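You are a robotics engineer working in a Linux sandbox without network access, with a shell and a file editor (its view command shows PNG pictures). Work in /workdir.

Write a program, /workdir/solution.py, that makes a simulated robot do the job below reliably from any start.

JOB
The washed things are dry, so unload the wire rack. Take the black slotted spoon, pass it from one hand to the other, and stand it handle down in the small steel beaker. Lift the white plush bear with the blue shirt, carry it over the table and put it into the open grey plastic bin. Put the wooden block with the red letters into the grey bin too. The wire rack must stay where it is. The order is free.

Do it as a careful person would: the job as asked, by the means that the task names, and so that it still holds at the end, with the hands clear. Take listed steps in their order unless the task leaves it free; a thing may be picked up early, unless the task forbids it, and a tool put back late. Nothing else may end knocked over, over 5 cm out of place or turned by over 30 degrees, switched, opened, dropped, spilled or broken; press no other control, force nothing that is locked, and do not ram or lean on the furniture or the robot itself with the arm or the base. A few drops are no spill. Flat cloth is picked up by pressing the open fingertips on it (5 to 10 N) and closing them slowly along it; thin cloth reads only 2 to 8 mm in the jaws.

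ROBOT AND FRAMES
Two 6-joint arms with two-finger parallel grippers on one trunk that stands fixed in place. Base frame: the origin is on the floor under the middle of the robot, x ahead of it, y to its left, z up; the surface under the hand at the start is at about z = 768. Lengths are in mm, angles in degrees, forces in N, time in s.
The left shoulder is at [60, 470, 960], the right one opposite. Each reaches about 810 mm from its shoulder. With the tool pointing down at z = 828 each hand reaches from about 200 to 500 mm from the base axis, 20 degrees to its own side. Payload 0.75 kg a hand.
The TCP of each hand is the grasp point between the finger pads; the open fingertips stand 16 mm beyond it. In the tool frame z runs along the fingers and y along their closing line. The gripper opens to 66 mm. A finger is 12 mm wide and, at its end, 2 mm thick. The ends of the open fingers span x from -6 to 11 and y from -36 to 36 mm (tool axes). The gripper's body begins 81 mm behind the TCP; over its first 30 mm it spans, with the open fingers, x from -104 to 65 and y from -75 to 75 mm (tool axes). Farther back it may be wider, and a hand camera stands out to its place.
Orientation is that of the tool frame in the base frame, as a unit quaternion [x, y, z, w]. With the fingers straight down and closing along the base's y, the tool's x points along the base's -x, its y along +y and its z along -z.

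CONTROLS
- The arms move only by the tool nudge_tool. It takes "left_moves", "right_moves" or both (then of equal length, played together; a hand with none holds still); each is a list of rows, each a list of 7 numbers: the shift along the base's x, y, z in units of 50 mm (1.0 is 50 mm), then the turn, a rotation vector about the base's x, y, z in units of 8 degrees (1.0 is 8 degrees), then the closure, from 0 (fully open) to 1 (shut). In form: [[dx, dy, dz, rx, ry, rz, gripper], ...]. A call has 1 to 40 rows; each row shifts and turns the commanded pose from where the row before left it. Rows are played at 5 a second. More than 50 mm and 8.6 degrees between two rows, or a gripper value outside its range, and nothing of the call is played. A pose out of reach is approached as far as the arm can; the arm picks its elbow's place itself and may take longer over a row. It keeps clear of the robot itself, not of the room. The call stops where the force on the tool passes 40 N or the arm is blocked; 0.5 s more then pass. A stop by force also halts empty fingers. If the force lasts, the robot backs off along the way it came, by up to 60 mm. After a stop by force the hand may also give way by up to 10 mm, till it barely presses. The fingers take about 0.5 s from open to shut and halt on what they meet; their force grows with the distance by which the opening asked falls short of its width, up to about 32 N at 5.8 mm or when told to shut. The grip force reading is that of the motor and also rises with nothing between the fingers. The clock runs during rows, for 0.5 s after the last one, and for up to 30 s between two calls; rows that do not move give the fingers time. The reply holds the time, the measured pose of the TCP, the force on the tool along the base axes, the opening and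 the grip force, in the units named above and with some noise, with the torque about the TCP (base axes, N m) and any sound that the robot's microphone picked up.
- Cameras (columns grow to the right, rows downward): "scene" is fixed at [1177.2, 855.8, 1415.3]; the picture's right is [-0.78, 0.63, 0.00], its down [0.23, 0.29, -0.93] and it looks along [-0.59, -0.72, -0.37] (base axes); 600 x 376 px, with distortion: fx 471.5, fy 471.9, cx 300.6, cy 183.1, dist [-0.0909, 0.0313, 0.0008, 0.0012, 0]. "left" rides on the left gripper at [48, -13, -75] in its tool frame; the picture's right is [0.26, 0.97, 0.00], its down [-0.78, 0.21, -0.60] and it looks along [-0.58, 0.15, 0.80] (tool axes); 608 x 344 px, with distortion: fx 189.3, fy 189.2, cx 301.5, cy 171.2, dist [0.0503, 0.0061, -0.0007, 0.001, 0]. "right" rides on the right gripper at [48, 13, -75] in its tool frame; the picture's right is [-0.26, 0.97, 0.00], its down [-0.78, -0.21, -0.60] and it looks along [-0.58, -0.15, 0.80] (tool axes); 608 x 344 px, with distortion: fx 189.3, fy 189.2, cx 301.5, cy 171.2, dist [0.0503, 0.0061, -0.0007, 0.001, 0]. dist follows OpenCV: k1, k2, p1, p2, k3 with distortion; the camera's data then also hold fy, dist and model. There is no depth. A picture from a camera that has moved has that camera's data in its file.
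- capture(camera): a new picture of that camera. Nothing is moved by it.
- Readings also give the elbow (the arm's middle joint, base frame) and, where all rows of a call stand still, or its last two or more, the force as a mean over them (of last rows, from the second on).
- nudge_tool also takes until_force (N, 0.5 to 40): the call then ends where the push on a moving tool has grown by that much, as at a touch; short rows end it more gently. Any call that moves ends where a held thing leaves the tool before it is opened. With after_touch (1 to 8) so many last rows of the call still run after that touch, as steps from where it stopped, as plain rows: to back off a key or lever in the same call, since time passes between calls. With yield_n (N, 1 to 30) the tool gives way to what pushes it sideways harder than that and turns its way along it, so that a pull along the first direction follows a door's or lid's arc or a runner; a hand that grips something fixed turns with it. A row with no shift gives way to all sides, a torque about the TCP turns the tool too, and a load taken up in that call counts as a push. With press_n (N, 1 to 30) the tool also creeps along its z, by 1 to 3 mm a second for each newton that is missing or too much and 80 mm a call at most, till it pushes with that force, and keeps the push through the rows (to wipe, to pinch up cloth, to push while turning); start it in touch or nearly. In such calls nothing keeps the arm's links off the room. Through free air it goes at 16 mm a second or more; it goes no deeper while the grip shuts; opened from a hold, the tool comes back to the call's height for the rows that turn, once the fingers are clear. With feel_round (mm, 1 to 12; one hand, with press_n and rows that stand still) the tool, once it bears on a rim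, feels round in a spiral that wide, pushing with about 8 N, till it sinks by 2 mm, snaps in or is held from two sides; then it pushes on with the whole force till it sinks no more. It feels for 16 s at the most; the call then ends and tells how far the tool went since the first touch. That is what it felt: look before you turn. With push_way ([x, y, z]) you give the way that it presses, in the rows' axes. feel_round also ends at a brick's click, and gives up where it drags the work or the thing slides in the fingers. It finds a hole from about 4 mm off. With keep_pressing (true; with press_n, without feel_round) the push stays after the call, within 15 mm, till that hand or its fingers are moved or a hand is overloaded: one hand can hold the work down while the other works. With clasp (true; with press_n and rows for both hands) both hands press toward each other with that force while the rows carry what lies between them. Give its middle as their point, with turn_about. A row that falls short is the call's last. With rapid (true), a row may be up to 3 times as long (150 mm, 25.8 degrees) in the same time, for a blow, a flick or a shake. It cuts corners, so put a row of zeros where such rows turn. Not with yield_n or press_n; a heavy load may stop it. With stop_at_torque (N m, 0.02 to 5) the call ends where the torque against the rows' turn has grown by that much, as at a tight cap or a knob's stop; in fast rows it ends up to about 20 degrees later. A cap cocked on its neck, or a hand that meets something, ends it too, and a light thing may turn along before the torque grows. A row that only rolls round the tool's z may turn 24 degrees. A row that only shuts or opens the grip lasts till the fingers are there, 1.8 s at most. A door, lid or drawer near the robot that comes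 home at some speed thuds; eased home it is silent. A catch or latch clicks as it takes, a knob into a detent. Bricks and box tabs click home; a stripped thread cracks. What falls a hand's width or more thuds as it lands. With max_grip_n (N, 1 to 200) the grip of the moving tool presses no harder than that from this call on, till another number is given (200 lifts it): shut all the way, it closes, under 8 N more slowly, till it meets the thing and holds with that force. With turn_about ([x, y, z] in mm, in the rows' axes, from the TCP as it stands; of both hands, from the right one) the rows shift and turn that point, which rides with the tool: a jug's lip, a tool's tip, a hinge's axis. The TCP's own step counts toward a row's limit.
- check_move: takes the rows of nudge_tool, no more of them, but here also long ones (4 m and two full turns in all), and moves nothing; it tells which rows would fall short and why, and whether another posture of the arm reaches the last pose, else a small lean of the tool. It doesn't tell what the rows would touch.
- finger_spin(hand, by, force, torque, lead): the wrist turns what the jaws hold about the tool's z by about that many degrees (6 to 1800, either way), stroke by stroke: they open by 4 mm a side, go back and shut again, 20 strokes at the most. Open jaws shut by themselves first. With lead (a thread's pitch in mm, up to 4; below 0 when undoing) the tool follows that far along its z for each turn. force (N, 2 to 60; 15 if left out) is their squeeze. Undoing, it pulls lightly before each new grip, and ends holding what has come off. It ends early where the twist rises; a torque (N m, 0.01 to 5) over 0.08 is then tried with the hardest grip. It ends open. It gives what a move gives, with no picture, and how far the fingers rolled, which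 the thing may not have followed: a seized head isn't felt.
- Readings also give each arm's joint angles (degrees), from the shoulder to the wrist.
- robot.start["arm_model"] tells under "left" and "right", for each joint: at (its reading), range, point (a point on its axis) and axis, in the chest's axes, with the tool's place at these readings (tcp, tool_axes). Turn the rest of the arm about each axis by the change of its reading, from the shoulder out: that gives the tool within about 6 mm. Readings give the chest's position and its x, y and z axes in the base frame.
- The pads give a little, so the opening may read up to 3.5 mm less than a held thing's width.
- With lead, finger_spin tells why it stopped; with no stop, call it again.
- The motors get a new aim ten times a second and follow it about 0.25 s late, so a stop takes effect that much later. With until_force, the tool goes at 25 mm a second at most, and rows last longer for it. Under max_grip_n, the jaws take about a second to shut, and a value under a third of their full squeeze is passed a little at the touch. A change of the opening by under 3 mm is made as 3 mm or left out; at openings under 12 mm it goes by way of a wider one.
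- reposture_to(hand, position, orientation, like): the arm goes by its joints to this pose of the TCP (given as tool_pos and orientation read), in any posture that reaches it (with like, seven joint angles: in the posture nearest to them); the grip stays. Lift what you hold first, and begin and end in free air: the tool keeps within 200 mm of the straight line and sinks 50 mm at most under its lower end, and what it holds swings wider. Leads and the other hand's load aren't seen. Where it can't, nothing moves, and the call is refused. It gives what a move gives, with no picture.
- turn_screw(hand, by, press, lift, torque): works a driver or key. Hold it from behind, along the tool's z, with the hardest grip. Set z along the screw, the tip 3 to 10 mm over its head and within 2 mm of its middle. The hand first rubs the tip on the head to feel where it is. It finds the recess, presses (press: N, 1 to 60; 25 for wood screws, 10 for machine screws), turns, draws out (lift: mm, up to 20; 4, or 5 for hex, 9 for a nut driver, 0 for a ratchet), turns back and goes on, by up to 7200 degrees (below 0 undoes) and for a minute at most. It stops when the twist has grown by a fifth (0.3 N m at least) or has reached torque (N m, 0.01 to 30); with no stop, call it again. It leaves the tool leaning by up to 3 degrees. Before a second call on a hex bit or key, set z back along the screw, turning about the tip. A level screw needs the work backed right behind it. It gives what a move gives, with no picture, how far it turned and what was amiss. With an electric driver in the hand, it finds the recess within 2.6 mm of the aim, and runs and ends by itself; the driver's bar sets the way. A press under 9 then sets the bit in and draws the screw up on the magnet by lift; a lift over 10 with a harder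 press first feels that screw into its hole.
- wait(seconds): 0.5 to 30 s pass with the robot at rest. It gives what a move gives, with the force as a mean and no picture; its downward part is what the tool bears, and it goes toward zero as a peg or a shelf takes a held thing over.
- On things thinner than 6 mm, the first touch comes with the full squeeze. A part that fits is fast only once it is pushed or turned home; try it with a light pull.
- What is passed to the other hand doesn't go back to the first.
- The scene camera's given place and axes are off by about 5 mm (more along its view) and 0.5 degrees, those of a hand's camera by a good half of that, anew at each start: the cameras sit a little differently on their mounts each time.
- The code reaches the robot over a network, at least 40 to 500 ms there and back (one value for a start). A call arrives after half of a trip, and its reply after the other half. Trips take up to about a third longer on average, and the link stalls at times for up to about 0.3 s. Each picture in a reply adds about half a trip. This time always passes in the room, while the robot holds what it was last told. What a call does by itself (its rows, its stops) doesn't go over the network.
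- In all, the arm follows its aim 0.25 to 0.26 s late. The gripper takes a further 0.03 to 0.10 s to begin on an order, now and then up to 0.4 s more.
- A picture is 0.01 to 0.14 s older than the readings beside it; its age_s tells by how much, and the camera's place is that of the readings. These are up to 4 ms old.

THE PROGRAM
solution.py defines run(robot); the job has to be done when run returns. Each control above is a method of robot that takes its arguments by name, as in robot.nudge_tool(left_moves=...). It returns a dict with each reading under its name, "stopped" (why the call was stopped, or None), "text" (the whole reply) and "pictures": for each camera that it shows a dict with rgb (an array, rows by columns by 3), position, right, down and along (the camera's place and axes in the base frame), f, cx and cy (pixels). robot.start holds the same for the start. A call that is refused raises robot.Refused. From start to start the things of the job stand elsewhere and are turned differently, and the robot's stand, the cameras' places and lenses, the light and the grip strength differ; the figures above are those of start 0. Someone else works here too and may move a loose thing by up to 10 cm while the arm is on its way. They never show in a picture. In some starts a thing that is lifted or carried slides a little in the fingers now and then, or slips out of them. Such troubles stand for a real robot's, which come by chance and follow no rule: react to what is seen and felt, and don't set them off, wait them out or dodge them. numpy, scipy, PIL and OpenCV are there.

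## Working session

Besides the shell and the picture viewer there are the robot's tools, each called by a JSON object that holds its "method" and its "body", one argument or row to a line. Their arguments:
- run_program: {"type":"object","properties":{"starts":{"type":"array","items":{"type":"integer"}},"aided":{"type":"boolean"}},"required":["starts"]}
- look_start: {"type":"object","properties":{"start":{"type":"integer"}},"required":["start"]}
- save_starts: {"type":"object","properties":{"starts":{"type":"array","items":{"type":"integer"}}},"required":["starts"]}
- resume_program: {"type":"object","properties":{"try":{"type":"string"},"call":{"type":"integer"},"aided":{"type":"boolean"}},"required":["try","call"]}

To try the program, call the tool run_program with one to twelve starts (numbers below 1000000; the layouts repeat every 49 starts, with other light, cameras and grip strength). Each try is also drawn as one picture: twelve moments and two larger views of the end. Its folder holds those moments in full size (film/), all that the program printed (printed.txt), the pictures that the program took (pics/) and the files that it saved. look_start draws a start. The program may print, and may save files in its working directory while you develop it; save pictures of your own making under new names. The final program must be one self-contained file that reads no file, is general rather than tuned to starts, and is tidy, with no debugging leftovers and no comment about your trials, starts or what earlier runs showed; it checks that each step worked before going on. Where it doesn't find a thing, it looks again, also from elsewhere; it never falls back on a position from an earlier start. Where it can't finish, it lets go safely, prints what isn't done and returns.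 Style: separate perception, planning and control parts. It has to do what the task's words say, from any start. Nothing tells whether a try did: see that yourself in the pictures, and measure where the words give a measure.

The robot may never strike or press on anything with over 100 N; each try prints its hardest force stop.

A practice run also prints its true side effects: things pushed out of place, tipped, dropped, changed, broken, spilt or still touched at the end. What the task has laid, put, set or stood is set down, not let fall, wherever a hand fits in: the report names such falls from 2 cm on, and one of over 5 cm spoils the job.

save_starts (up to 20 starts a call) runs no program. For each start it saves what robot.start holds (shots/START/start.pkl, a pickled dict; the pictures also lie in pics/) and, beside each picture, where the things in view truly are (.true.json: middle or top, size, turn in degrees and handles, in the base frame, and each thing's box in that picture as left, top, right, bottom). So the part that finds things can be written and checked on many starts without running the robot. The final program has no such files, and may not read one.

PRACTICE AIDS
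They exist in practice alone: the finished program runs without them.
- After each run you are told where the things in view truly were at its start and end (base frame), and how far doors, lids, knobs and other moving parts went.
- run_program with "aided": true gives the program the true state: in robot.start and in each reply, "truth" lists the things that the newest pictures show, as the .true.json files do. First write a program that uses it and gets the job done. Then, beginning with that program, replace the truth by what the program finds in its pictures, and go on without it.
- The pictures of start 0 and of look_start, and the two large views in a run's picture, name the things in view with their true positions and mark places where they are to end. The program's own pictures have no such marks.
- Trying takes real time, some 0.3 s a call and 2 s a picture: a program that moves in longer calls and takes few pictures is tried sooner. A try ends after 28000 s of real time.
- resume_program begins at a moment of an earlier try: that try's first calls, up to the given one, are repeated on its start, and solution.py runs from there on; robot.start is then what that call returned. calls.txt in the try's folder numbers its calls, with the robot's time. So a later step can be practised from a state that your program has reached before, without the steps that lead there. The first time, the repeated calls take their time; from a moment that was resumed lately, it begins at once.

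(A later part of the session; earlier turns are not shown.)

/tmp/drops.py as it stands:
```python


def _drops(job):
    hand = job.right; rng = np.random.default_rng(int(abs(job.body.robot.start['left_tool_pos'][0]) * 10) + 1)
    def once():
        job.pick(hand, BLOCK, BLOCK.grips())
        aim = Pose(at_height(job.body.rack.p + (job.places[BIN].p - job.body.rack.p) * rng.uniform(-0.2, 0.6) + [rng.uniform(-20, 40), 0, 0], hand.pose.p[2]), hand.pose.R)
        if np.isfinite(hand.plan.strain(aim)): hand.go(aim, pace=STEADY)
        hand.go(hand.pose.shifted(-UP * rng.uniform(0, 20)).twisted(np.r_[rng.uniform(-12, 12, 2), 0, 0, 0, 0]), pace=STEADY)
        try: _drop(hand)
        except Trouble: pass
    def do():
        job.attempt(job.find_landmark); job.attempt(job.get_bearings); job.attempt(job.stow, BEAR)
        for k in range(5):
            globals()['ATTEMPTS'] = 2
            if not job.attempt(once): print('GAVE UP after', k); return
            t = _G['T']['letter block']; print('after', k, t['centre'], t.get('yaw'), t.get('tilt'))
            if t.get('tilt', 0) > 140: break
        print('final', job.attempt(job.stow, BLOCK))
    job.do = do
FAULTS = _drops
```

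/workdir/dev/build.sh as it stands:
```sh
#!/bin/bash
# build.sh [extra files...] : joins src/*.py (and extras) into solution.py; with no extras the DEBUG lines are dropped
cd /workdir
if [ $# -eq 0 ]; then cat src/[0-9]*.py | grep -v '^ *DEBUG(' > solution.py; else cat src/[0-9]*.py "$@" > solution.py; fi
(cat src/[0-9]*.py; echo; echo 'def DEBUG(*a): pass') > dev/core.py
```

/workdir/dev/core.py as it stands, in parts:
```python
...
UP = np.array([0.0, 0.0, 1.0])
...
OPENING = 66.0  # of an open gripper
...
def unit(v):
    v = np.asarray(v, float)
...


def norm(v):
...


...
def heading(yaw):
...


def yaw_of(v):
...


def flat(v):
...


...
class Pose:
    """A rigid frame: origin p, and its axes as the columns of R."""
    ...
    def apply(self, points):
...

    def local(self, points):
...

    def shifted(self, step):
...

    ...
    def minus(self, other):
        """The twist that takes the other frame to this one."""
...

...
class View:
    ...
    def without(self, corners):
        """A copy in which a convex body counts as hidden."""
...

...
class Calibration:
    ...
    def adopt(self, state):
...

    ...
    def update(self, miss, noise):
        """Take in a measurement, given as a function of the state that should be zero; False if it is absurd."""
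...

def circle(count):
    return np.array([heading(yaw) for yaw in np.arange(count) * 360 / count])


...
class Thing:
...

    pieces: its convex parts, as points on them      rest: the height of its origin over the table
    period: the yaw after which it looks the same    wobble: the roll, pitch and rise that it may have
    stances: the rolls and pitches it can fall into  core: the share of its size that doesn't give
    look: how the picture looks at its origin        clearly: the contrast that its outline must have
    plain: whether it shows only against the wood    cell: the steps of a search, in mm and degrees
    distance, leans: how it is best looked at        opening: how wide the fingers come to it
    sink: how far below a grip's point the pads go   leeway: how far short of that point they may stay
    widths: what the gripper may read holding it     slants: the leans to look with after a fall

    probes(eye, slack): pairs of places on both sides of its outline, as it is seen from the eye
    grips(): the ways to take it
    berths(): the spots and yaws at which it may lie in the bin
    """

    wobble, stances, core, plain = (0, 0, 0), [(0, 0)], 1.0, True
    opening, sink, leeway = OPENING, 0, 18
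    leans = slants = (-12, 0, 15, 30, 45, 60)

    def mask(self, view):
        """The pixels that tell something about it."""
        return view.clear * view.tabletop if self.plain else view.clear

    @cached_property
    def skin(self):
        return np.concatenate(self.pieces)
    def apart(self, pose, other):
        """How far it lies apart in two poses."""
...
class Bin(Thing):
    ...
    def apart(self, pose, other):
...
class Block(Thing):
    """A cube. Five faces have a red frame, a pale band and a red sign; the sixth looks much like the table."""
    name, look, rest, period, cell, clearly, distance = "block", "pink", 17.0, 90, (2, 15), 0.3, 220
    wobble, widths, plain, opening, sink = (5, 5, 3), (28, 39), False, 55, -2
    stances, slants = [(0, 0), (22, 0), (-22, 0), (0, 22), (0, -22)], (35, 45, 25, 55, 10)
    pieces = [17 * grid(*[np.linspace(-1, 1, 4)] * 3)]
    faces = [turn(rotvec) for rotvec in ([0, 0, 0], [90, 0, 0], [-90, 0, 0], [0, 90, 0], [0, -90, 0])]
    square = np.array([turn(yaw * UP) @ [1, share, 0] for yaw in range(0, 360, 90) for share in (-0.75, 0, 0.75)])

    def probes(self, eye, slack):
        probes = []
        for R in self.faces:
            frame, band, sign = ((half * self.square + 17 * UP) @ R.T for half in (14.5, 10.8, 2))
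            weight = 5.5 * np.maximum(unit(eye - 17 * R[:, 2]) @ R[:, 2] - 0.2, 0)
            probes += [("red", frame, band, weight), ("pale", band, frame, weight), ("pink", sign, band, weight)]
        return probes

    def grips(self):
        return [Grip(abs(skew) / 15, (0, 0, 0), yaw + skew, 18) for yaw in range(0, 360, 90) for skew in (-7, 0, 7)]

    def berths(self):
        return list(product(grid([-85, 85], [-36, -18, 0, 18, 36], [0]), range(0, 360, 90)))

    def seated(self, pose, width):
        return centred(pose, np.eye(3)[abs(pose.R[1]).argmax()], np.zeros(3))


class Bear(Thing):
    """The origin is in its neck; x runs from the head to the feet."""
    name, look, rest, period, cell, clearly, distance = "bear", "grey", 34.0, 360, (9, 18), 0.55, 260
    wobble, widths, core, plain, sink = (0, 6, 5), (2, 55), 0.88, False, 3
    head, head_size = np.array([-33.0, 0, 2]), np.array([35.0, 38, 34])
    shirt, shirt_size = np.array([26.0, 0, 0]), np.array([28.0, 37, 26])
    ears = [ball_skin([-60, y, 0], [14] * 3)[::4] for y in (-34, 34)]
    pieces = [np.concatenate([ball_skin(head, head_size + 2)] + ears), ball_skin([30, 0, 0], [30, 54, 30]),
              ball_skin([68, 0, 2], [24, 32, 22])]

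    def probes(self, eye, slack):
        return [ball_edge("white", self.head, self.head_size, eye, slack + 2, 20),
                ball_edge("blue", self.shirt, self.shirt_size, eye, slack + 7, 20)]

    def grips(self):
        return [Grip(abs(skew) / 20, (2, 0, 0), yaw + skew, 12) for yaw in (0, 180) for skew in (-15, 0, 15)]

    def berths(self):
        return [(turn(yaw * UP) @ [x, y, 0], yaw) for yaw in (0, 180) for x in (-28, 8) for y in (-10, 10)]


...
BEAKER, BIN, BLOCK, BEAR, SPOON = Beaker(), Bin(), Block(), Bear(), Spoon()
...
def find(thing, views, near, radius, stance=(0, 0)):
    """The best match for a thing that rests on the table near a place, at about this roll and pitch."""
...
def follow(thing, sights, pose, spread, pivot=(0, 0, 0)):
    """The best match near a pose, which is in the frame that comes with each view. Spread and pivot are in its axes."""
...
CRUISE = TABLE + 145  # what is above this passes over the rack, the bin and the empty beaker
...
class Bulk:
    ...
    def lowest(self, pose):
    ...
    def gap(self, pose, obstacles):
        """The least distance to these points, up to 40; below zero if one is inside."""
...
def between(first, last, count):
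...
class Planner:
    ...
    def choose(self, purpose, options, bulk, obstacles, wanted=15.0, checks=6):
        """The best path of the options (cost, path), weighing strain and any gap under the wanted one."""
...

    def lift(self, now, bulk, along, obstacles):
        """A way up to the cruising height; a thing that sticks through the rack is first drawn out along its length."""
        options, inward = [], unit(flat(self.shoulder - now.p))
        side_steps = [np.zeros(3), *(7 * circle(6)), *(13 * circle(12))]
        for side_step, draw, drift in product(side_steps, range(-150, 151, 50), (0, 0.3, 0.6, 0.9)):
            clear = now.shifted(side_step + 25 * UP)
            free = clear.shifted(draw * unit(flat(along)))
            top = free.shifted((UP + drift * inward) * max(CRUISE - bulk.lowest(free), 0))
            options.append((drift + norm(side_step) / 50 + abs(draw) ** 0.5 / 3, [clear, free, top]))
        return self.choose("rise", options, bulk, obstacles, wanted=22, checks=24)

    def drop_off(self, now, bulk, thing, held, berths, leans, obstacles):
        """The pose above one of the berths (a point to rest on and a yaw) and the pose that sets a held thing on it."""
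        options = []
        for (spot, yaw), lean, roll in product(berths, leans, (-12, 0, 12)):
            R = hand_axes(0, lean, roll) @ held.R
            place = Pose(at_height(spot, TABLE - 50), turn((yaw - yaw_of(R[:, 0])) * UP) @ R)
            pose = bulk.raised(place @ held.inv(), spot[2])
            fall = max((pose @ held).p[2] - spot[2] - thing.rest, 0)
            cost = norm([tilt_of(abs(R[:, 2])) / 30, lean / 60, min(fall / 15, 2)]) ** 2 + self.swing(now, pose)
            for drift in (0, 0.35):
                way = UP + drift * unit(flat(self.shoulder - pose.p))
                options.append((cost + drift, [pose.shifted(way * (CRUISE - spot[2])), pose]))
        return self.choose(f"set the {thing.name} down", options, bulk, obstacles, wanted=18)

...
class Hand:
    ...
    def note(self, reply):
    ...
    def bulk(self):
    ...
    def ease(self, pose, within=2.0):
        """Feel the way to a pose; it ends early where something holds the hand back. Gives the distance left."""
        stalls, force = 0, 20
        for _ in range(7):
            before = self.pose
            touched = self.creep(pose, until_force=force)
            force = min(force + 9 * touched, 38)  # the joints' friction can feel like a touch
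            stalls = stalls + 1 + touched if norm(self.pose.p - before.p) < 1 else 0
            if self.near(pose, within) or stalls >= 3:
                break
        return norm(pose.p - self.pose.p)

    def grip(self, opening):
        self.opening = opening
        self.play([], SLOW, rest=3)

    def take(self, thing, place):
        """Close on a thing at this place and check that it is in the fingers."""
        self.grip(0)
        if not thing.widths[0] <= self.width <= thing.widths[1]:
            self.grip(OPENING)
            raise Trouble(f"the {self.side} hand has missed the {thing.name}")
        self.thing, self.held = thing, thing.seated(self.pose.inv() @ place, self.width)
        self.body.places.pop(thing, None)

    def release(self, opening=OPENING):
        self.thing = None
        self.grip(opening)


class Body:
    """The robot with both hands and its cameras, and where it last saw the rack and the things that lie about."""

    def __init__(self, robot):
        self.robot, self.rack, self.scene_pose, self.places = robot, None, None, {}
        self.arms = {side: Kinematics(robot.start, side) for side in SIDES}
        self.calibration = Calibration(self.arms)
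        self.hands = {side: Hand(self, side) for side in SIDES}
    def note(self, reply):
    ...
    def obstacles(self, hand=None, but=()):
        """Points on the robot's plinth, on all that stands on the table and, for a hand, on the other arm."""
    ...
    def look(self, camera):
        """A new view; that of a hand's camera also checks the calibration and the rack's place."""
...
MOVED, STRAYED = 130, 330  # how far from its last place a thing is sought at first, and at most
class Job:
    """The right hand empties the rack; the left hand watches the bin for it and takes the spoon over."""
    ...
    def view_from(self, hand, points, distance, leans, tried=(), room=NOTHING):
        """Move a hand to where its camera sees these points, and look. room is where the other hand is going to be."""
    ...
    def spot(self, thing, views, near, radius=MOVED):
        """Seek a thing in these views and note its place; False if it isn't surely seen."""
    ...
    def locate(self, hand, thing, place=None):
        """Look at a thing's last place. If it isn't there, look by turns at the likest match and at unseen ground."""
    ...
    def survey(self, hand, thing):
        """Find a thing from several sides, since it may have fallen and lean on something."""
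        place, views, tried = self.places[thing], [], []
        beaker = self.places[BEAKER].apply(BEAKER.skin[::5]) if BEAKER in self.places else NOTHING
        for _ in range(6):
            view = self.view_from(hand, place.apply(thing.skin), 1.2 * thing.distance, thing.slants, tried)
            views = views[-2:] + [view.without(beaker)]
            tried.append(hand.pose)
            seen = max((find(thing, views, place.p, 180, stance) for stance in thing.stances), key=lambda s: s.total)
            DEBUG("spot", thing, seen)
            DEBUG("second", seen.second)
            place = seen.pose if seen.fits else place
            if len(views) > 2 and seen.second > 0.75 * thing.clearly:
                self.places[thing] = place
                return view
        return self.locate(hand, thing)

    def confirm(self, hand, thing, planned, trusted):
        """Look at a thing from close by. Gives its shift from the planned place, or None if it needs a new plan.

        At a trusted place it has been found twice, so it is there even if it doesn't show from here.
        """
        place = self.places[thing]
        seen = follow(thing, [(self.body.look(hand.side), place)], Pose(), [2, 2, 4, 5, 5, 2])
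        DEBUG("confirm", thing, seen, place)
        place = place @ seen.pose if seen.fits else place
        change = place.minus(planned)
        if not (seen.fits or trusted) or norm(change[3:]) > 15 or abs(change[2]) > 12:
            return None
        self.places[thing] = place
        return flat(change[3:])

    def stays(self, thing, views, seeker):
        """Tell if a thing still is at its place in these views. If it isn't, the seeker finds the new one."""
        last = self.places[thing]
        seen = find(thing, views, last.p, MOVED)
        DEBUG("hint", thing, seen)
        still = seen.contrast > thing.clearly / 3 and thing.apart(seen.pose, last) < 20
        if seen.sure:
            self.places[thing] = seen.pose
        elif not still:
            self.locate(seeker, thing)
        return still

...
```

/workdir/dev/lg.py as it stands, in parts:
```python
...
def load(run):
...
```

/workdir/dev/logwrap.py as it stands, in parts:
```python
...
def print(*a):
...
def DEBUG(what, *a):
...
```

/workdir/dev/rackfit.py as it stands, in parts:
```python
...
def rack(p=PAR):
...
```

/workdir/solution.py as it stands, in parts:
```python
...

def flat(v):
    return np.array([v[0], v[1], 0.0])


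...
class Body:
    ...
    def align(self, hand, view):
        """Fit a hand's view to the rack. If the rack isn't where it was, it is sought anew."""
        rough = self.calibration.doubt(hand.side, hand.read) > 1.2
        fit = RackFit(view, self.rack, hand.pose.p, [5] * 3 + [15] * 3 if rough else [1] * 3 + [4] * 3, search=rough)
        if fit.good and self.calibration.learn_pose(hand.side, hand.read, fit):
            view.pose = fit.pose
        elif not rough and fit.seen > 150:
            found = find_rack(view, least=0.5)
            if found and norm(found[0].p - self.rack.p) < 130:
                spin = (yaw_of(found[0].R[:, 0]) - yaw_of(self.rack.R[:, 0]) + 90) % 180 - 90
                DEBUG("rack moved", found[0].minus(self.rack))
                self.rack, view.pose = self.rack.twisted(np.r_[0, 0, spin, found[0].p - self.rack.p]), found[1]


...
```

```bash
cd /workdir; cat runs/038_start15/debug.txt | cut -c1-190 | tail -75; grep -h "spot block" runs/038*/debug.txt | awk '{print $6}' | sort -n | tr '\n' ' '
```

```text
  [87 186s] second 0.583285057985224
  [87 186s] spot spoon c 0.57 s 0.82 v 0.95 fits [ 297.7 -104.9  777.7] err [ 2.5 -1.1 -3.8  1.1]
  [87 186s] spot beaker c 0.99 s 0.97 v 1.00 sure [492.4 186.6 868. ] err [-3.1 -0.8  0.   0. ]
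  [87 186s] take the block right cost 1.1 gap 9 [ 48  39  71   2  63 -50] z [-10   0 -99]
  [90 196s] confirm block c 0.71 s 0.86 v 1.00 sure [ 366.9 -122.2  783.1] err [ 0.2  0.9 -1.9  1.8]
  [94 200s] confirm block c 0.86 s 0.82 v 1.00 sure [ 367.7 -122.   780.8] err [ 1.   1.1 -4.2  1.2]
  [96 205s] eased right [ 0.1  0.   0.3 -1.3  0.5 -1. ] F [-1.6 -2.8  3.7]
  [97 206s] took right width 33.5 [3.3 0.  8.3]
    FAULT drop block right [ 397.2 -108.5  903.6]
    [102] TRUTH slotted spoon [291.0, -96.0, 779.0] -> [288.0, -90.0, 779.0] -75.0 98
    [102] text: heard: thud
after 2 [345.0, -252.0, 789.0] 166.0 72
Trouble: the right arm is blocked
  [109 226s] spot block c 0.04 s 1.00 v 1.00 NO [ 212.2 -137.   790.3] err [-133.9  123.1    1.3   24.4]
  [109 226s] second 0.0
  [111 232s] spot block c 0.04 s 1.00 v 1.00 NO [ 212.2 -137.   790.3] err [-133.9  123.1    1.3   24.4]
  [111 232s] second 0.0
  [113 240s] spot block c 0.50 s 1.13 v 1.00 sure [ 346.3 -259.7  790.3] err [ 0.1  0.5  1.3 -2.2]
  [113 240s] second 0.0
  [115 246s] spot block c 0.59 s 1.08 v 1.00 sure [ 346.6 -260.5  789.6] err [ 0.4 -0.4  0.6 -0.4]
  [115 246s] second 0.4862307153393642
  [115 246s] spot bear c 0.61 s 1.00 v 1.00 sure [ 392.3 -502.3  802. ] err [  4.3 -21.3   1.   -1.6]
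  [115 246s] take the block right cost 3.5 gap 6 [ 45  39  79 -14  83 -30] z [-23 -49 -84]
  [118 260s] confirm block c 0.78 s 0.85 v 1.00 sure [ 348.5 -259.9  788.5] err [ 2.3  0.3 -0.5  0.9]
  [121 263s] confirm block c 0.88 s 0.79 v 1.00 sure [ 348.  -261.6  786.6] err [ 1.8 -1.4 -2.4  0.8]
  [126 271s] eased right [-0.1  0.1 -0.1  0.3 -0.6 -1.3] F [-11.9 -11.8   3. ]
    [127] TRUTH letter block [345.0, -252.0, 789.0] -> [346.0, -253.0, 794.0] -154.0 87
  [127 272s] took right width 32.9 [ 0.4  0.  11.3]
    FAULT drop block right [ 350.9 -239.1  959.8]
    [130] text: heard: thud
after 3 [351.0, -265.0, 785.0] 70.0 90
  [134 286s] spot block c 0.73 s 0.99 v 1.00 sure [ 354.4 -275.   785.5] err [ 2.2 -1.9  0.5  0.5]
  [134 286s] second 0.0
  [136 291s] spot block c 0.73 s 0.99 v 1.00 sure [ 353.9 -274.3  784.7] err [ 1.7 -1.2 -0.3  2. ]
  [136 291s] second 0.4374147610674946
  [138 297s] spot block c 0.71 s 0.98 v 1.00 sure [ 353.2 -274.6  784.8] err [ 0.9 -1.5 -0.2  3.1]
  [138 297s] second 0.45048110700145566
  [138 297s] spot spoon c 0.53 s 0.85 v 1.00 fits [ 299.7 -101.7  779. ] err [ 7.8 -5.6 -2.  21.2]
  [138 297s] take the block right cost 7.6 gap 1 [ 46  36  77 -20  87 -25] z [-18 -62 -77]
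  [141 310s] confirm block c 0.71 s 0.96 v 1.00 sure [ 353.4 -272.5  784.4] err [ 1.1  0.6 -0.6  0.2]
  [145 314s] confirm block c 0.86 s 0.83 v 1.00 sure [ 353.2 -273.7  782.8] err [ 0.9 -0.6 -2.2 -0. ]
  [151 323s] eased right [ 0.2 -0.3 -0.   1.4  0.  -0.7] F [-7.  -9.1  4.7]
  [152 324s] took right width 32.9 [1.9 0.  6.8]
  [152 324s] rise right cost 5.4 gap 6 [ 47  49  69 -20 107 -31] z [-18 -61 -77]
    [153] TRUTH slotted spoon [288.0, -90.0, 779.0] -> [-293.0, -180.0, 116.0] 177.0 22
    [153] TRUTH wire rack [422.0, -115.0, 823.0] -> [416.0, -125.0, 860.0] -88.0 17
    [153] text: heard: thud, thud
    [154] TRUTH slotted spoon [-293.0, -180.0, 116.0] -> [-407.0, -279.0, 5.0] -46.0 91
    [154] TRUTH wire rack [416.0, -125.0, 860.0] -> [451.0, -156.0, 868.0] -73.0 20
    [154] text: heard: thud
    [155] TRUTH wire rack [451.0, -156.0, 868.0] -> [453.0, -174.0, 824.0] -74.0 0
    FAULT drop block right [ 424.3 -286.3  946.3]
    [156] text: heard: thud
after 4 [433.0, -239.0, 785.0] 15.0 0
  [160 342s] rack moved [  0.    0.   17.4  33.2 -59.6   0. ]
  [160 342s] spot block c 0.51 s 1.06 v 1.00 sure [ 436.6 -248.6  786.1] err [ 2.5 -1.8  1.1  2.5]
  [160 342s] second 0.0
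  [162 348s] spot block c 0.58 s 0.95 v 1.00 sure [ 437.5 -247.3  784. ] err [ 3.3 -0.5 -1.   1.8]
  [162 348s] second 0.4876067802003733
  [164 354s] spot block c 0.57 s 0.95 v 1.00 sure [ 437.6 -247.   784. ] err [ 3.4 -0.2 -1.   1.7]
  [164 354s] second 0.48807038686705295
  [164 354s] spot spoon c 0.55 s 1.02 v 1.00 fits [409.  -39.7 777.4] err [818.3 251.9 770.2 160.9]
  [164 354s] spot beaker c 0.00 s 0.00 v 1.00 NO [479.   55.8 868. ] err [ -16.4 -131.6    0.     0. ]
  [164 354s] take the block right cost 1.6 gap 8 [30 46 86  5 51  3] z [ -3  10 -99]
  [167 365s] confirm block c 0.37 s 0.84 v 1.00 sure [ 436.6 -247.   785.1] err [ 2.5 -0.1  0.1  2.1]
  [169 368s] confirm block c 0.71 s 0.85 v 1.00 sure [ 437.4 -246.5  783.7] err [ 3.3  0.4 -1.3  0.4]
  [176 377s] eased right [-0.1  0.4 -0.3 -1.3  0.5 -1.7] F [-5.4 -2.6 -8.1]
  [177 379s] took right width 33.5 [2.4 0.  7.4]
  [178 383s] set the block down right cost 1.1 gap 12 [ -2  74 134 -27  31   3] z [  4 -20 -98]
  [185 396s] hint bin c 0.55 s 1.00 v 1.00 sure [ 385.9 -484.9  843. ] err [ 4.9 -2.9  0.   0.4]
  [187 401s] eased right [-0.3 -0.1 -0.1 -0.1  0.1 -1.5] F [ 4.1 -1.1 11.7]
    [188] TRUTH letter block [294.0, -524.0, 793.0] -> [293.0, -521.0, 789.0] 10.0 0
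  [192 408s] spot block c 0.63 s 0.88 v 1.00 sure [ 303.9 -533.9  785.9] err [ 8.7 -4.5 -3.1  1. ]
final True
cpu 84 s
0.00 0.00 0.00 0.00 0.00 0.00 0.00 0.00 0.00 0.00 0.01 0.01 0.01 0.01 0.01 0.01 0.01 0.01 0.01 0.01 0.01 0.01 0.01 0.01 0.01 0.01 0.01 0.01 0.01 0.01 0.01 0.01 0.01 0.01 0.01 0.02 0.02 0.02 0.02 0.02 0.02 0.03 0.03 0.03 0.03 0.03 0.04 0.04 0.05 0.05 0.05 0.05 0.05 0.06 0.06 0.07 0.07 0.07 0.08 0.08 0.08 0.08 0.08 0.08 0.08 0.08 0.09 0.10 0.10 0.10 0.10 0.10 0.11 0.11 0.12 0.12 0.13 0.16 0.16 0.19 0.19 0.20 0.21 0.22 0.22 0.23 0.23 0.24 0.24 0.24 0.25 0.26 0.26 0.27 0.28 0.28 0.29 0.29 0.30 0.30 0.30 0.30 0.30 0.31 0.31 0.32 0.32 0.33 0.33 0.34 0.34 0.35 0.35 0.35 0.35 0.35 0.35 0.36 0.36 0.36 0.36 0.36 0.36 0.37 0.37 0.37 0.38 0.38 0.39 0.39 0.39 0.39 0.39 0.40 0.40 0.40 0.40 0.41 0.41 0.41 0.41 0.42 0.42 0.42 0.42 0.43 0.43 0.43 0.44 0.45 0.45 0.45 0.45 0.48 0.49 0.49 0.50 0.50 0.50 0.50 0.51 0.51 0.51 0.51 0.51 0.51 0.52 0.52 0.52 0.54 0.54 0.54 0.54 0.54 0.55 0.55 0.55 0.56 0.56 0.56 0.56 0.56 0.57 0.57 0.57 0.57 0.57 0.57 0.58 0.58 0.58 0.58 0.59 0.59 0.59 0.60 0.60 0.60 0.61 0.61 0.61 0.61 0.62 0.62 0.62 0.62 0.62 0.63 0.63 0.63 0.63 0.63 0.63 0.63 0.64 0.64 0.64 0.64 0.64 0.64 0.65 0.65 0.65 0.65 0.66 0.66 0.66 0.66 0.66 0.66 0.67 0.67 0.68 0.68 0.68 0.69 0.69 0.69 0.69 0.70 0.70 0.70 0.70 0.71 0.71 0.71 0.72 0.72 0.72 0.72 0.72 0.73 0.73 0.73 0.73 0.73 0.74 0.74 0.75 0.76 0.76 0.76 0.76 0.78 0.78 0.79 0.79 0.80 0.80 0.81 0.86 
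```

```bash
cd /workdir; cat > /tmp/lift.py <<'E'
import sys,pickle,time; sys.path.insert(0,'/workdir/dev')
import core
from core import *
np.set_printoptions(precision=1,suppress=True)
def restore(run,n):
    log,_,_,states=pickle.load(open('/workdir/runs/%s/log.pkl'%run,'rb')); s=states[n]
    class R: start=log[0][2]
    job=Job(R); b=job.body; P=lambda p: None if p is None else Pose(*p); TH={t.name:t for t in (BEAKER,BIN,BLOCK,BEAR,SPOON)}
    b.note([e[2] for e in log[:n+1] if 'left_width' in e[2]][-1])
    b.calibration.adopt(s['state']); b.rack=P(s['rack']); b.places.update({TH[k]:P(p) for k,p in s['places'].items()})
    for side,(aim,opening,thing,held) in s['hands'].items():
        h=b.hands[side]; h.aim,h.opening,h.thing,h.held=P(aim),opening,TH.get(thing),P(held)
    return job,states
if __name__=='__main__':
    job,states=restore('038_start15',152); h=job.right; s=states[153]['hands']['right']; h.thing=BLOCK; h.held=Pose(*s[3]); job.places.pop(BLOCK,None)
    core.DEBUG=lambda *a: print(a[0],a[2])
    ob=job.body.obstacles(h); now=h.pose; t=time.time()
    path=h.plan.lift(now,h.bulk,(now@h.held).R[:,0],ob); print(time.time()-t)
    print('in rack frame', job.body.rack.local(now.p), job.body.rack.R.T@now.R[:,2])
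    for a,b in zip([now]+path,path): print(job.body.rack.R.T@(b.p-a.p),[round(h.bulk.gap(p,ob)) for p in between(a,b,16)])
E
dev/build.sh dev/logwrap.py; timeout 300 python /tmp/lift.py
```

```text
rise 5.3606156329400525
1.4923818111419678
in rack frame [ -64.6 -146.6   18.7] [-0.2 -0.6 -0.8]
[-0.2 13.  25. ] [2, 4, 6, 7, 8, 7, 6, 7, 7, 7, 7, 7, 6, 6, 6, 6]
[0. 0. 0.] [6, 6, 6, 6, 6, 6, 6, 6, 6, 6, 6, 6, 6, 6, 6, 6]
[  0.    0.  122.5] [6, 8, 11, 13, 12, 10, 2, 2, 2, 2, 2, 4, 13, 21, 29, 37]
```

```bash
cd /workdir; python - <<'E'
import sys; sys.path.insert(0,'dev'); from ed import *
cut(P,'''    def lift(self, now, bulk, along, obstacles):''','''    def drop_off(''','''    def lift(self, now, bulk, along, obstacles):
        """A way up to the cruising height; what sticks through the rack is first drawn out."""
        options, inward = [], unit(flat(self.shoulder - now.p))
        side_steps = [np.zeros(3), *(7 * circle(6)), *(13 * circle(12))]
        draws = [np.zeros(3), *(length * way for length in (50, 100, 150) for way in circle(8, yaw_of(along)))]
        for side_step, draw, drift in product(side_steps, draws, (0, 0.3, 0.6, 0.9)):
            clear = now.shifted(side_step + 25 * UP)
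            free = clear.shifted(draw)
            top = free.shifted((UP + drift * inward) * max(CRUISE - bulk.lowest(free), 0))
            options.append((drift + norm(side_step) / 50 + norm(draw) ** 0.5 / 6, [clear, free, top]))
        return self.choose("rise", options, bulk, obstacles, wanted=22, checks=24)

''')
sub(T,'''def circle(count):
    return np.array([heading(yaw) for yaw in np.arange(count) * 360 / count])''','''def circle(count, first=0.0):
    return np.array([heading(first + yaw) for yaw in np.arange(count) * 360 / count])''')
E
dev/build.sh dev/logwrap.py; timeout 300 python /tmp/lift.py
cat > /tmp/lift2.py <<'E'
import sys; sys.path.insert(0,'/tmp')
from lift import *
import glob,re
for f in sorted(glob.glob('/workdir/runs/02[34]_*/debug.txt')):
    run=f.split('/')[-2]
    for l in open(f):
        m=re.search(r'\[(\d+) .*took right',l)
        if not m: continue
        n=int(m[1]); job,states=restore(run,n); h=job.right; s=states[n+1]['hands']['right']
        if not s[2]: continue
        h.thing={t.name:t for t in (BLOCK,BEAR,SPOON)}[s[2]]; h.held=Pose(*s[3]); job.places.pop(h.thing,None)
        C=[]; core.DEBUG=lambda *a: C.append(a[2])
        ob=job.body.obstacles(h); now=h.pose; t=time.time()
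        try: path=h.plan.lift(now,h.bulk,(now@h.held).R[:,0],ob)
        except NoRoom: print(run,n,'noroom'); continue
        print(run,n,s[2],'%.1fs cost %.1f'%(time.time()-t,C[0]),'draw %.0f'%norm(path[1].p-path[0].p),'gap %.0f'%min(h.bulk.gap(p,ob) for a,b in zip(path,path[1:]) for p in between(a,b,24)))
E
timeout 500 python /tmp/lift2.py
```

```text
rise 4.067096850954563
4.3465735912323
in rack frame [ -64.6 -146.6   18.7] [-0.2 -0.6 -0.8]
[ 3.4  6.1 25. ] [2, 4, 5, 6, 7, 9, 8, 8, 9, 9, 9, 8, 8, 8, 8, 9]
[43.8 24.2  0. ] [9, 11, 11, 11, 12, 11, 10, 10, 9, 8, 10, 10, 11, 14, 15, 15]
[  0.    0.  122.5] [15, 18, 18, 18, 18, 19, 19, 19, 19, 19, 19, 19, 20, 23, 29, 38]
023_start37 25 bear 0.1s cost 0.1 draw 0 gap 22
023_start37 53 block 0.1s cost 0.6 draw 0 gap 21
023_start37 80 spoon 4.0s cost 4.1 draw 0 gap 4
023_start42 23 bear 0.1s cost 0.1 draw 0 gap 19
023_start42 50 block 0.1s cost 0.8 draw 0 gap 21
023_start42 77 spoon 3.3s cost 3.1 draw 0 gap 7
023_start49 25 bear 0.1s cost 0.1 draw 0 gap 23
023_start49 54 block 0.1s cost 0.4 draw 0 gap 22
023_start49 89 spoon 3.4s cost 3.1 draw 0 gap 7
023_start52 25 bear 0.1s cost 0.1 draw 0 gap 23
023_start52 54 block 0.1s cost 0.4 draw 0 gap 20
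023_start52 82 spoon 5.2s cost 5.4 draw 0 gap 2
023_start53 26 bear 0.1s cost 0.1 draw 0 gap 22
023_start53 53 block 0.1s cost 0.5 draw 0 gap 20
023_start53 80 spoon 4.6s cost 4.2 draw 0 gap 4
023_start54 24 bear 0.1s cost 0.1 draw 0 gap 23
023_start54 55 block 0.1s cost 0.6 draw 0 gap 22
023_start54 83 spoon 4.7s cost 3.5 draw 0 gap 6
024_start1007 26 bear 0.1s cost 0.1 draw 0 gap 21
024_start1007 52 block 0.1s cost 0.5 draw 0 gap 20
024_start1007 77 spoon 4.4s cost 3.5 draw 0 gap 6
024_start1008 24 bear 0.1s cost 0.1 draw 0 gap 23
024_start1008 54 block 0.1s cost 0.3 draw 0 gap 22
024_start1008 80 spoon 5.2s cost 4.1 draw 0 gap 5
024_start1009 23 bear 0.1s cost 0.0 draw 0 gap 24
024_start1009 49 block 0.1s cost 0.8 draw 0 gap 21
024_start1009 75 spoon 3.4s cost 2.8 draw 0 gap 8
024_start1010 23 bear 0.1s cost 0.1 draw 0 gap 23
024_start1010 50 block 0.1s cost 0.6 draw 0 gap 23
024_start1010 79 spoon 3.8s cost 3.0 draw 0 gap 7
024_start1011 26 bear 0.1s cost 0.1 draw 0 gap 19
024_start1011 52 block 0.1s cost 0.5 draw 0 gap 20
024_start1011 78 spoon 4.6s cost 4.0 draw 0 gap 4
024_start1012 29 bear 0.1s cost 0.2 draw 0 gap 22
024_start1012 58 block 0.1s cost 0.6 draw 0 gap 21
024_start1012 86 spoon 3.2s cost 3.1 draw 0 gap 7
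024_start1013 26 bear 0.1s cost 0.1 draw 0 gap 22
024_start1013 52 block 0.1s cost 0.6 draw 0 gap 21
024_start1013 77 spoon 4.6s cost 4.6 draw 0 gap 3
024_start1014 23 bear 0.1s cost 0.1 draw 0 gap 19
024_start1014 51 block 0.1s cost 0.4 draw 0 gap 20
024_start1014 77 spoon 4.7s cost 3.3 draw 0 gap 6
024_start1015 24 bear 0.1s cost 0.1 draw 0 gap 19
024_start1015 50 block 0.1s cost 0.7 draw 0 gap 22
024_start1015 78 spoon 3.6s cost 2.9 draw 0 gap 7
024_start1016 24 bear 0.1s cost 0.1 draw 0 gap 19
024_start1016 52 block 0.1s cost 0.5 draw 0 gap 22
024_start1016 79 spoon 4.4s cost 3.6 draw 0 gap 6
024_start52 28 bear 0.1s cost 0.1 draw 0 gap 22
024_start52 55 block 0.1s cost 0.4 draw 0 gap 19
024_start52 83 spoon 5.2s cost 5.3 draw 0 gap 2
024_start57 23 bear 0.1s cost 0.1 draw 0 gap 22
024_start57 52 block 0.1s cost 0.5 draw 0 gap 21
024_start57 82 spoon 4.4s cost 3.5 draw 0 gap 6
```

```bash
cd /workdir; python - <<'E'
import sys; sys.path.insert(0,'dev'); from ed import *
sub(T,'''    name, look, rest, period, cell, clearly, distance = "block", "pink", 17.0, 90, (2, 15), 0.3, 220
    wobble, widths, plain, opening, sink = (5, 5, 3), (28, 39), False, 55, -2
''','''    name, look, rest, period, cell, clearly, distance = "block", "pink", 17.0, 90, (2, 15), 0.45, 220
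    wobble, widths, plain, opening, sink, faintly = (5, 5, 3), (28, 49), False, 55, -2, 0.16
''')
sub(T,'''class Bear(Thing):''','''class BareBlock(Block):
    """With its plain face up, it shows only against the grey of the bin."""
    clearly = 0.7

    def probes(self, eye, slack):
        return [("grey", 25 * self.square + 17 * UP, 13 * self.square + 17 * UP, 1.0)]


class Bear(Thing):''')
sub(T,'''    widths: what the gripper may read holding it     slants: the leans to look with after a fall
''','''    widths: what the gripper may read holding it     slants: the leans to look with after a fall
    faintly: the contrast that will do in two views
''')
sub(T,'''    opening, sink, leeway = OPENING, 0, 18
''','''    opening, sink, leeway, faintly = OPENING, 0, 18, 0.43
''')
cut(J,'''        for _ in range(6):
            view = self.view_from(hand, place.apply(thing.skin), 1.2''','''    def stays(''','''        for _ in range(7):
            view = self.view_from(hand, place.apply(thing.skin), 1.2 * thing.distance, thing.slants, tried)
            views = views[-3:] + [view.without(beaker)]
            tried.append(hand.pose)
            seen = max((find(thing, views, place.p, 180, stance) for stance in thing.stances), key=lambda s: s.total)
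            DEBUG("spot", thing, seen)
            DEBUG("second", seen.second)
            place = seen.pose if seen.contrast > thing.faintly else place
            if len(views) > 2 and seen.second > thing.faintly:
                self.places[thing] = place
                return view
        return self.locate(hand, thing)

    def confirm(self, hand, thing, planned, trusted):
        """Look at a thing from close by. Gives its shift from the planned place, or None if it needs a new plan.

        At a trusted place it has been found twice, so it is there unless it shows somewhere else.
        """
        place, view = self.places[thing], self.body.look(hand.side)
        seen = follow(thing, [(view, place)], Pose(), [2, 2, 4, 5, 5, 2])
        DEBUG("confirm", thing, seen, place)
        if seen.fits:
            self.places[thing] = place @ seen.pose
        if not seen.sure:
            elsewhere = find(thing, [view], place.p, MOVED)
            DEBUG("hint", thing, elsewhere)
            if elsewhere.contrast > max(thing.clearly, seen.contrast + 0.15) and thing.apart(elsewhere.pose, place) > 15:
                self.places[thing] = elsewhere.pose
        change = self.places[thing].minus(planned)
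        if not (seen.fits or trusted) or norm(change[3:]) > 15 or abs(change[2]) > 12:
            return None
        return flat(change[3:])

''')
sub(J,'''        place = self.places[thing]
        if not self.spot(thing, [self.view_from(hand, place.apply(thing.skin), thing.distance, thing.leans)], place.p):
            self.survey(hand, thing)
''','''        place = self.places[thing]
        views = [self.view_from(hand, place.apply(thing.skin), thing.distance, thing.leans)]
        if not (self.spot(thing, views, place.p) or thing is BLOCK and find(BareBlock(), views, place.p, 30).sure):
            self.survey(hand, thing)
''')
E
dev/build.sh dev/logwrap.py; grep -n "second" runs/0{18,19,20,21}*/debug.txt | awk '{print $NF}' | sort -n | cut -c1-4 | tr '\n' ' '
```

```text
0.0 0.0 0.0 0.0 0.0 0.0 0.0 0.0 0.0 0.0 0.0 0.0 0.0 0.0 0.0 0.0 0.0 0.0 0.0 0.0 0.0 0.0 0.0 0.0 0.0 0.0 0.0 0.0 0.0 0.0 0.0 0.0 0.0 0.0 0.0 0.0 0.0 0.0 0.0 0.0 0.0 0.0 0.0 0.0 0.0 0.0 0.0 0.0 0.14 0.18 0.25 0.26 0.26 0.29 0.30 0.32 0.32 0.33 0.35 0.35 0.37 0.37 0.37 0.39 0.40 0.40 0.40 0.40 0.40 0.41 0.41 0.41 0.41 0.41 0.41 0.41 0.42 0.42 0.42 0.42 0.42 0.43 0.43 0.44 0.44 0.44 0.44 0.45 0.45 0.46 0.47 0.48 0.52 0.52 0.53 0.56 0.57 0.57 0.57 0.59 0.59 0.59 0.59 0.59 0.59 0.60 0.60 0.60 0.61 0.63 0.63 0.63 0.64 0.64 0.64 0.64 0.65 0.65 0.66 0.66 0.66 0.67 0.68 0.68 0.69 0.70 0.71 0.71 0.71 0.72 0.72 0.73 0.74 0.74 0.74 0.75 0.75 0.75 0.76 0.77 0.77 0.78 0.78 0.79 0.80 0.81 0.81 0.81 0.82 0.82 0.83 0.84 0.84 0.85 0.85 0.86 0.86 0.86 0.86 0.86 0.87 0.87 0.87 0.87 0.87 0.87 0.87 0.88 0.89 0.90 0.95 0.95 0.96 0.97 0.97 0.97 0.98 0.98 0.98 0.99 0.99 0.99 0.99 0.99 1.0 
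```

```bash
cd /workdir; cat dev/show.py | head -40; cat > /tmp/els.py <<'E'
import sys; sys.path.insert(0,'/workdir/dev')
from show import *
import time
TH={t.name:t for t in (BEAKER,BIN,BLOCK,BEAR,SPOON)}
for run in sorted(r.split('/')[-1] for p in sys.argv[1:] for r in glob.glob('/workdir/runs/%s'%p)):
    log,V=load(run); ev=pickle.load(open('/workdir/runs/'+run+'/log.pkl','rb'))[2]
    for e in ev:
        if e['what']!='confirm': continue
        th=TH[e['thing']]; v=V[e['view']]; place=Pose(*e['pose'])
        seen=follow(th,[(v,place)],Pose(),[2,2,4,5,5,2])
        if seen.sure: continue
        t=time.time(); el=find(th,[v],place.p,130)
        print(run,e['n'],th.name,'%.2f %.2f apart %.0f  %.1fs'%(seen.contrast,el.contrast,th.apart(el.pose,place),time.time()-t),'<<<' if el.contrast>max(th.clearly,seen.contrast+.15) and th.apart(el.pose,place)>15 else '', 'true apart %.0f'%norm((Pose(*e['true']).p-place.p)[:2]))
    del log,V
E
timeout 550 python /tmp/els.py '023_*' '024_*' 038_start20 038_start14 037_start2
```

```text
# show.py run event-index... : pictures that a sighting used, with the fit drawn
import sys; sys.path.insert(0,'/workdir/dev')
from t_find import *
TH={t.name:t for t in (BEAKER,BIN,BLOCK,BEAR,SPOON)}
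def events(run): return pickle.load(open('/workdir/runs/'+run+'/log.pkl','rb'))[2]
def used(e,V):
    k=e['view']; vs=[V[k]]
    while k>0 and V[k-1].n==V[k].n-1 and len(vs)<3: k-=1; vs.insert(0,V[k])
    return vs
def tile(v,th,pose,label,mask=True):
    im=cv2.cvtColor(v.rgb,4).copy()
    if mask:
        cs,_=cv2.findContours((v.clear<.5).astype(np.uint8),cv2.RETR_LIST,cv2.CHAIN_APPROX_NONE); cv2.drawContours(im,cs,-1,(200,120,0),1)
    if th: draw(im,v,th,pose)
    cv2.putText(im,label,(3,338),0,.5,(0,255,255)); return im[:344] if im.shape[0]<=344 else im[16:360]
if __name__=='__main__':
    ims=[]
    for a in sys.argv[1:]:
        if 'start' in a: run=a; log,V=load(run); E=events(run); continue
        n=int(a); es=[e for e in E if e['n']==n]
        if not es: v=[v for v in V if v.n==n][0]; ims.append(tile(v,None,None,'%d %s'%(n,v.side))); continue
        for v in used(es[0],V):
            im=tile(v,TH[es[0]['thing']],Pose(*es[0]['pose']),'%d %s'%(v.n,v.side))
            ims.append(im)
    montage(ims,3,'/workdir/view/a.png')
023_start42 70 spoon 0.57 0.56 apart 6  0.6s  true apart 9
023_start42 72 spoon 0.57 0.57 apart 4  0.7s  true apart 9
023_start42 114 spoon 0.59 0.61 apart 3  0.5s  true apart 3
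023_start42 138 spoon 0.78 0.80 apart 5  0.2s  true apart 2
023_start42 141 spoon 0.86 0.80 apart 9  0.2s  true apart 0
023_start42 168 spoon 0.57 0.67 apart 5  0.3s  true apart 7
023_start49 22 bear 0.81 0.63 apart 13  0.1s  true apart 5
023_start49 79 spoon 0.49 0.59 apart 4  0.6s  true apart 8
023_start49 83 spoon 0.53 0.52 apart 6  0.8s  true apart 9
023_start49 154 spoon 0.00 0.68 apart 70  0.2s <<< true apart 68
023_start52 76 spoon 0.59 0.58 apart 2  0.4s  true apart 9
023_start53 73 spoon 0.59 0.60 apart 2  0.3s  true apart 7
023_start53 77 spoon 0.55 0.52 apart 1  0.6s  true apart 7
023_start53 129 spoon 0.58 0.62 apart 11  0.3s  true apart 5
023_start53 131 spoon 0.74 0.70 apart 11  0.3s  true apart 6
023_start54 76 spoon 0.59 0.60 apart 4  0.6s  true apart 7
023_start54 80 spoon 0.54 0.55 apart 8  0.8s  true apart 8
023_start54 116 spoon 0.82 0.83 apart 7  0.3s  true apart 2
023_start54 119 spoon 0.84 0.85 apart 21  0.3s  true apart 1
024_start1007 24 bear 0.80 0.64 apart 6  0.1s  true apart 4
024_start1007 75 spoon 0.52 0.51 apart 3  0.7s  true apart 9
024_start1009 20 bear 0.81 0.70 apart 6  0.1s  true apart 6
024_start1009 71 spoon 0.50 0.60 apart 6  0.6s  true apart 8
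024_start1009 73 spoon 0.55 0.54 apart 5  0.8s  true apart 7
024_start1010 21 bear 0.72 0.71 apart 4  0.1s  true apart 3
024_start1010 72 spoon 0.59 0.58 apart 3  0.4s  true apart 8
024_start1011 73 spoon 0.53 0.52 apart 6  0.6s  true apart 8
024_start1011 76 spoon 0.53 0.53 apart 6  0.6s  true apart 7
024_start1012 21 bear 0.78 0.66 apart 7  0.1s  true apart 4
024_start1012 79 spoon 0.56 0.60 apart 3  0.4s  true apart 8
024_start1013 72 spoon 0.52 0.54 apart 4  0.5s  true apart 8
024_start1013 74 spoon 0.57 0.56 apart 7  0.6s  true apart 8
024_start1014 72 spoon 0.59 0.60 apart 6  0.3s  true apart 9
024_start1014 75 spoon 0.54 0.56 apart 4  0.7s  true apart 9
024_start1015 21 bear 0.80 0.67 apart 10  0.1s  true apart 2
024_start1015 72 spoon 0.58 0.62 apart 3  0.4s  true apart 8
024_start1015 74 spoon 0.53 0.59 apart 5  0.7s  true apart 8
024_start1016 72 spoon 0.50 0.52 apart 2  0.7s  true apart 8
024_start52 25 bear 0.75 0.68 apart 9  0.1s  true apart 5
024_start52 76 spoon 0.51 0.57 apart 6  0.4s  true apart 8
024_start57 79 spoon 0.52 0.53 apart 1  0.6s  true apart 9
037_start2 19 block 0.37 0.37 apart 2  0.3s  true apart 1
037_start2 160 block 0.03 0.64 apart 74  0.4s <<< true apart 69
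038_start14 22 bear 0.74 0.66 apart 7  0.1s  true apart 2
038_start14 119 block 0.31 0.79 apart 26  0.3s <<< true apart 20
038_start14 159 block 0.15 0.23 apart 20  0.3s  true apart 1
038_start14 171 block 0.25 0.28 apart 5  0.3s  true apart 4
038_start20 24 bear 0.81 0.72 apart 6  0.1s  true apart 6
038_start20 149 block 0.28 0.73 apart 43  0.3s <<< true apart 43
```

```bash
cd /workdir; python - <<'E'
import sys; sys.path.insert(0,'dev'); from ed import *
cut(J,'''        if seen.fits:
            self.places[thing] = place @ seen.pose
        if not seen.sure:''','''    def stays(''','''        rival = find(thing, [view], place.p, MOVED)
        if rival.contrast > max(thing.clearly, seen.contrast + 0.15) and thing.apart(rival.pose, place) > 15:
            DEBUG("hint", thing, rival)
            self.places[thing] = rival.pose
        elif seen.fits:
            self.places[thing] = place @ seen.pose
        elif not trusted:
            return None
        change = self.places[thing].minus(planned)
        return flat(change[3:]) if norm(change[3:]) < 15 and abs(change[2]) < 12 else None

''')
E
sed -i 's/        if seen.sure: continue/        pass/; s/print(run,e/(el.contrast>seen.contrast+.08) and print(run,e/' /tmp/els.py
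dev/build.sh dev/logwrap.py dev/faults.py /tmp/drops.py;  timeout 550 python /tmp/els.py '022_*' '024_*' '038_*'
```

```text
024_start1009 71 spoon 0.50 0.60 apart 6  0.6s  true apart 8
038_start12 89 block 0.09 0.24 apart 20  0.3s  true apart 1
038_start12 98 block 0.14 0.41 apart 20  0.3s  true apart 1
038_start12 100 block 0.23 0.48 apart 21  0.3s <<< true apart 2
038_start13 94 block 0.48 0.73 apart 8  0.3s  true apart 8
038_start13 96 block 0.60 0.72 apart 7  0.3s  true apart 7
038_start13 117 block 0.51 0.87 apart 8  0.3s  true apart 15
038_start13 119 block 0.51 0.87 apart 7  0.4s  true apart 14
038_start14 119 block 0.31 0.79 apart 26  0.4s <<< true apart 20
038_start14 159 block 0.15 0.23 apart 20  0.3s  true apart 1
038_start20 149 block 0.28 0.73 apart 43  0.4s <<< true apart 43
038_start23 133 block 0.01 0.10 apart 25  0.3s  true apart 8
```

```bash
cd /workdir; python - <<'E'
import sys; sys.path.insert(0,'dev'); from ed import *
sub(J,'''        if rival.contrast > max(thing.clearly, seen.contrast + 0.15) and thing.apart(rival.pose, place) > 15:
''','''        if rival.contrast > max(seen.contrast, 0.4) + 0.15:
''')
sub(J,'''        return flat(change[3:]) if norm(change[3:]) < 15 and abs(change[2]) < 12 else None
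''','''        return flat(change[3:]) if norm(change[3:]) < 15 and abs(wrapped(change[2], thing.period)) < 12 else None
''')
sub(G,'''def flat(v):''','''def wrapped(angle, period):
    return (angle + period / 2) % period - period / 2


def flat(v):''')
sub(C,'''spin = (yaw_of(found[0].R[:, 0]) - yaw_of(self.rack.R[:, 0]) + 90) % 180 - 90''','''spin = wrapped(yaw_of(found[0].R[:, 0]) - yaw_of(self.rack.R[:, 0]), 180)''')
E
dev/build.sh dev/logwrap.py dev/faults.py /tmp/drops.py; python -c "import ast;ast.parse(open('solution.py').read())"
```

```text
(no output)
```

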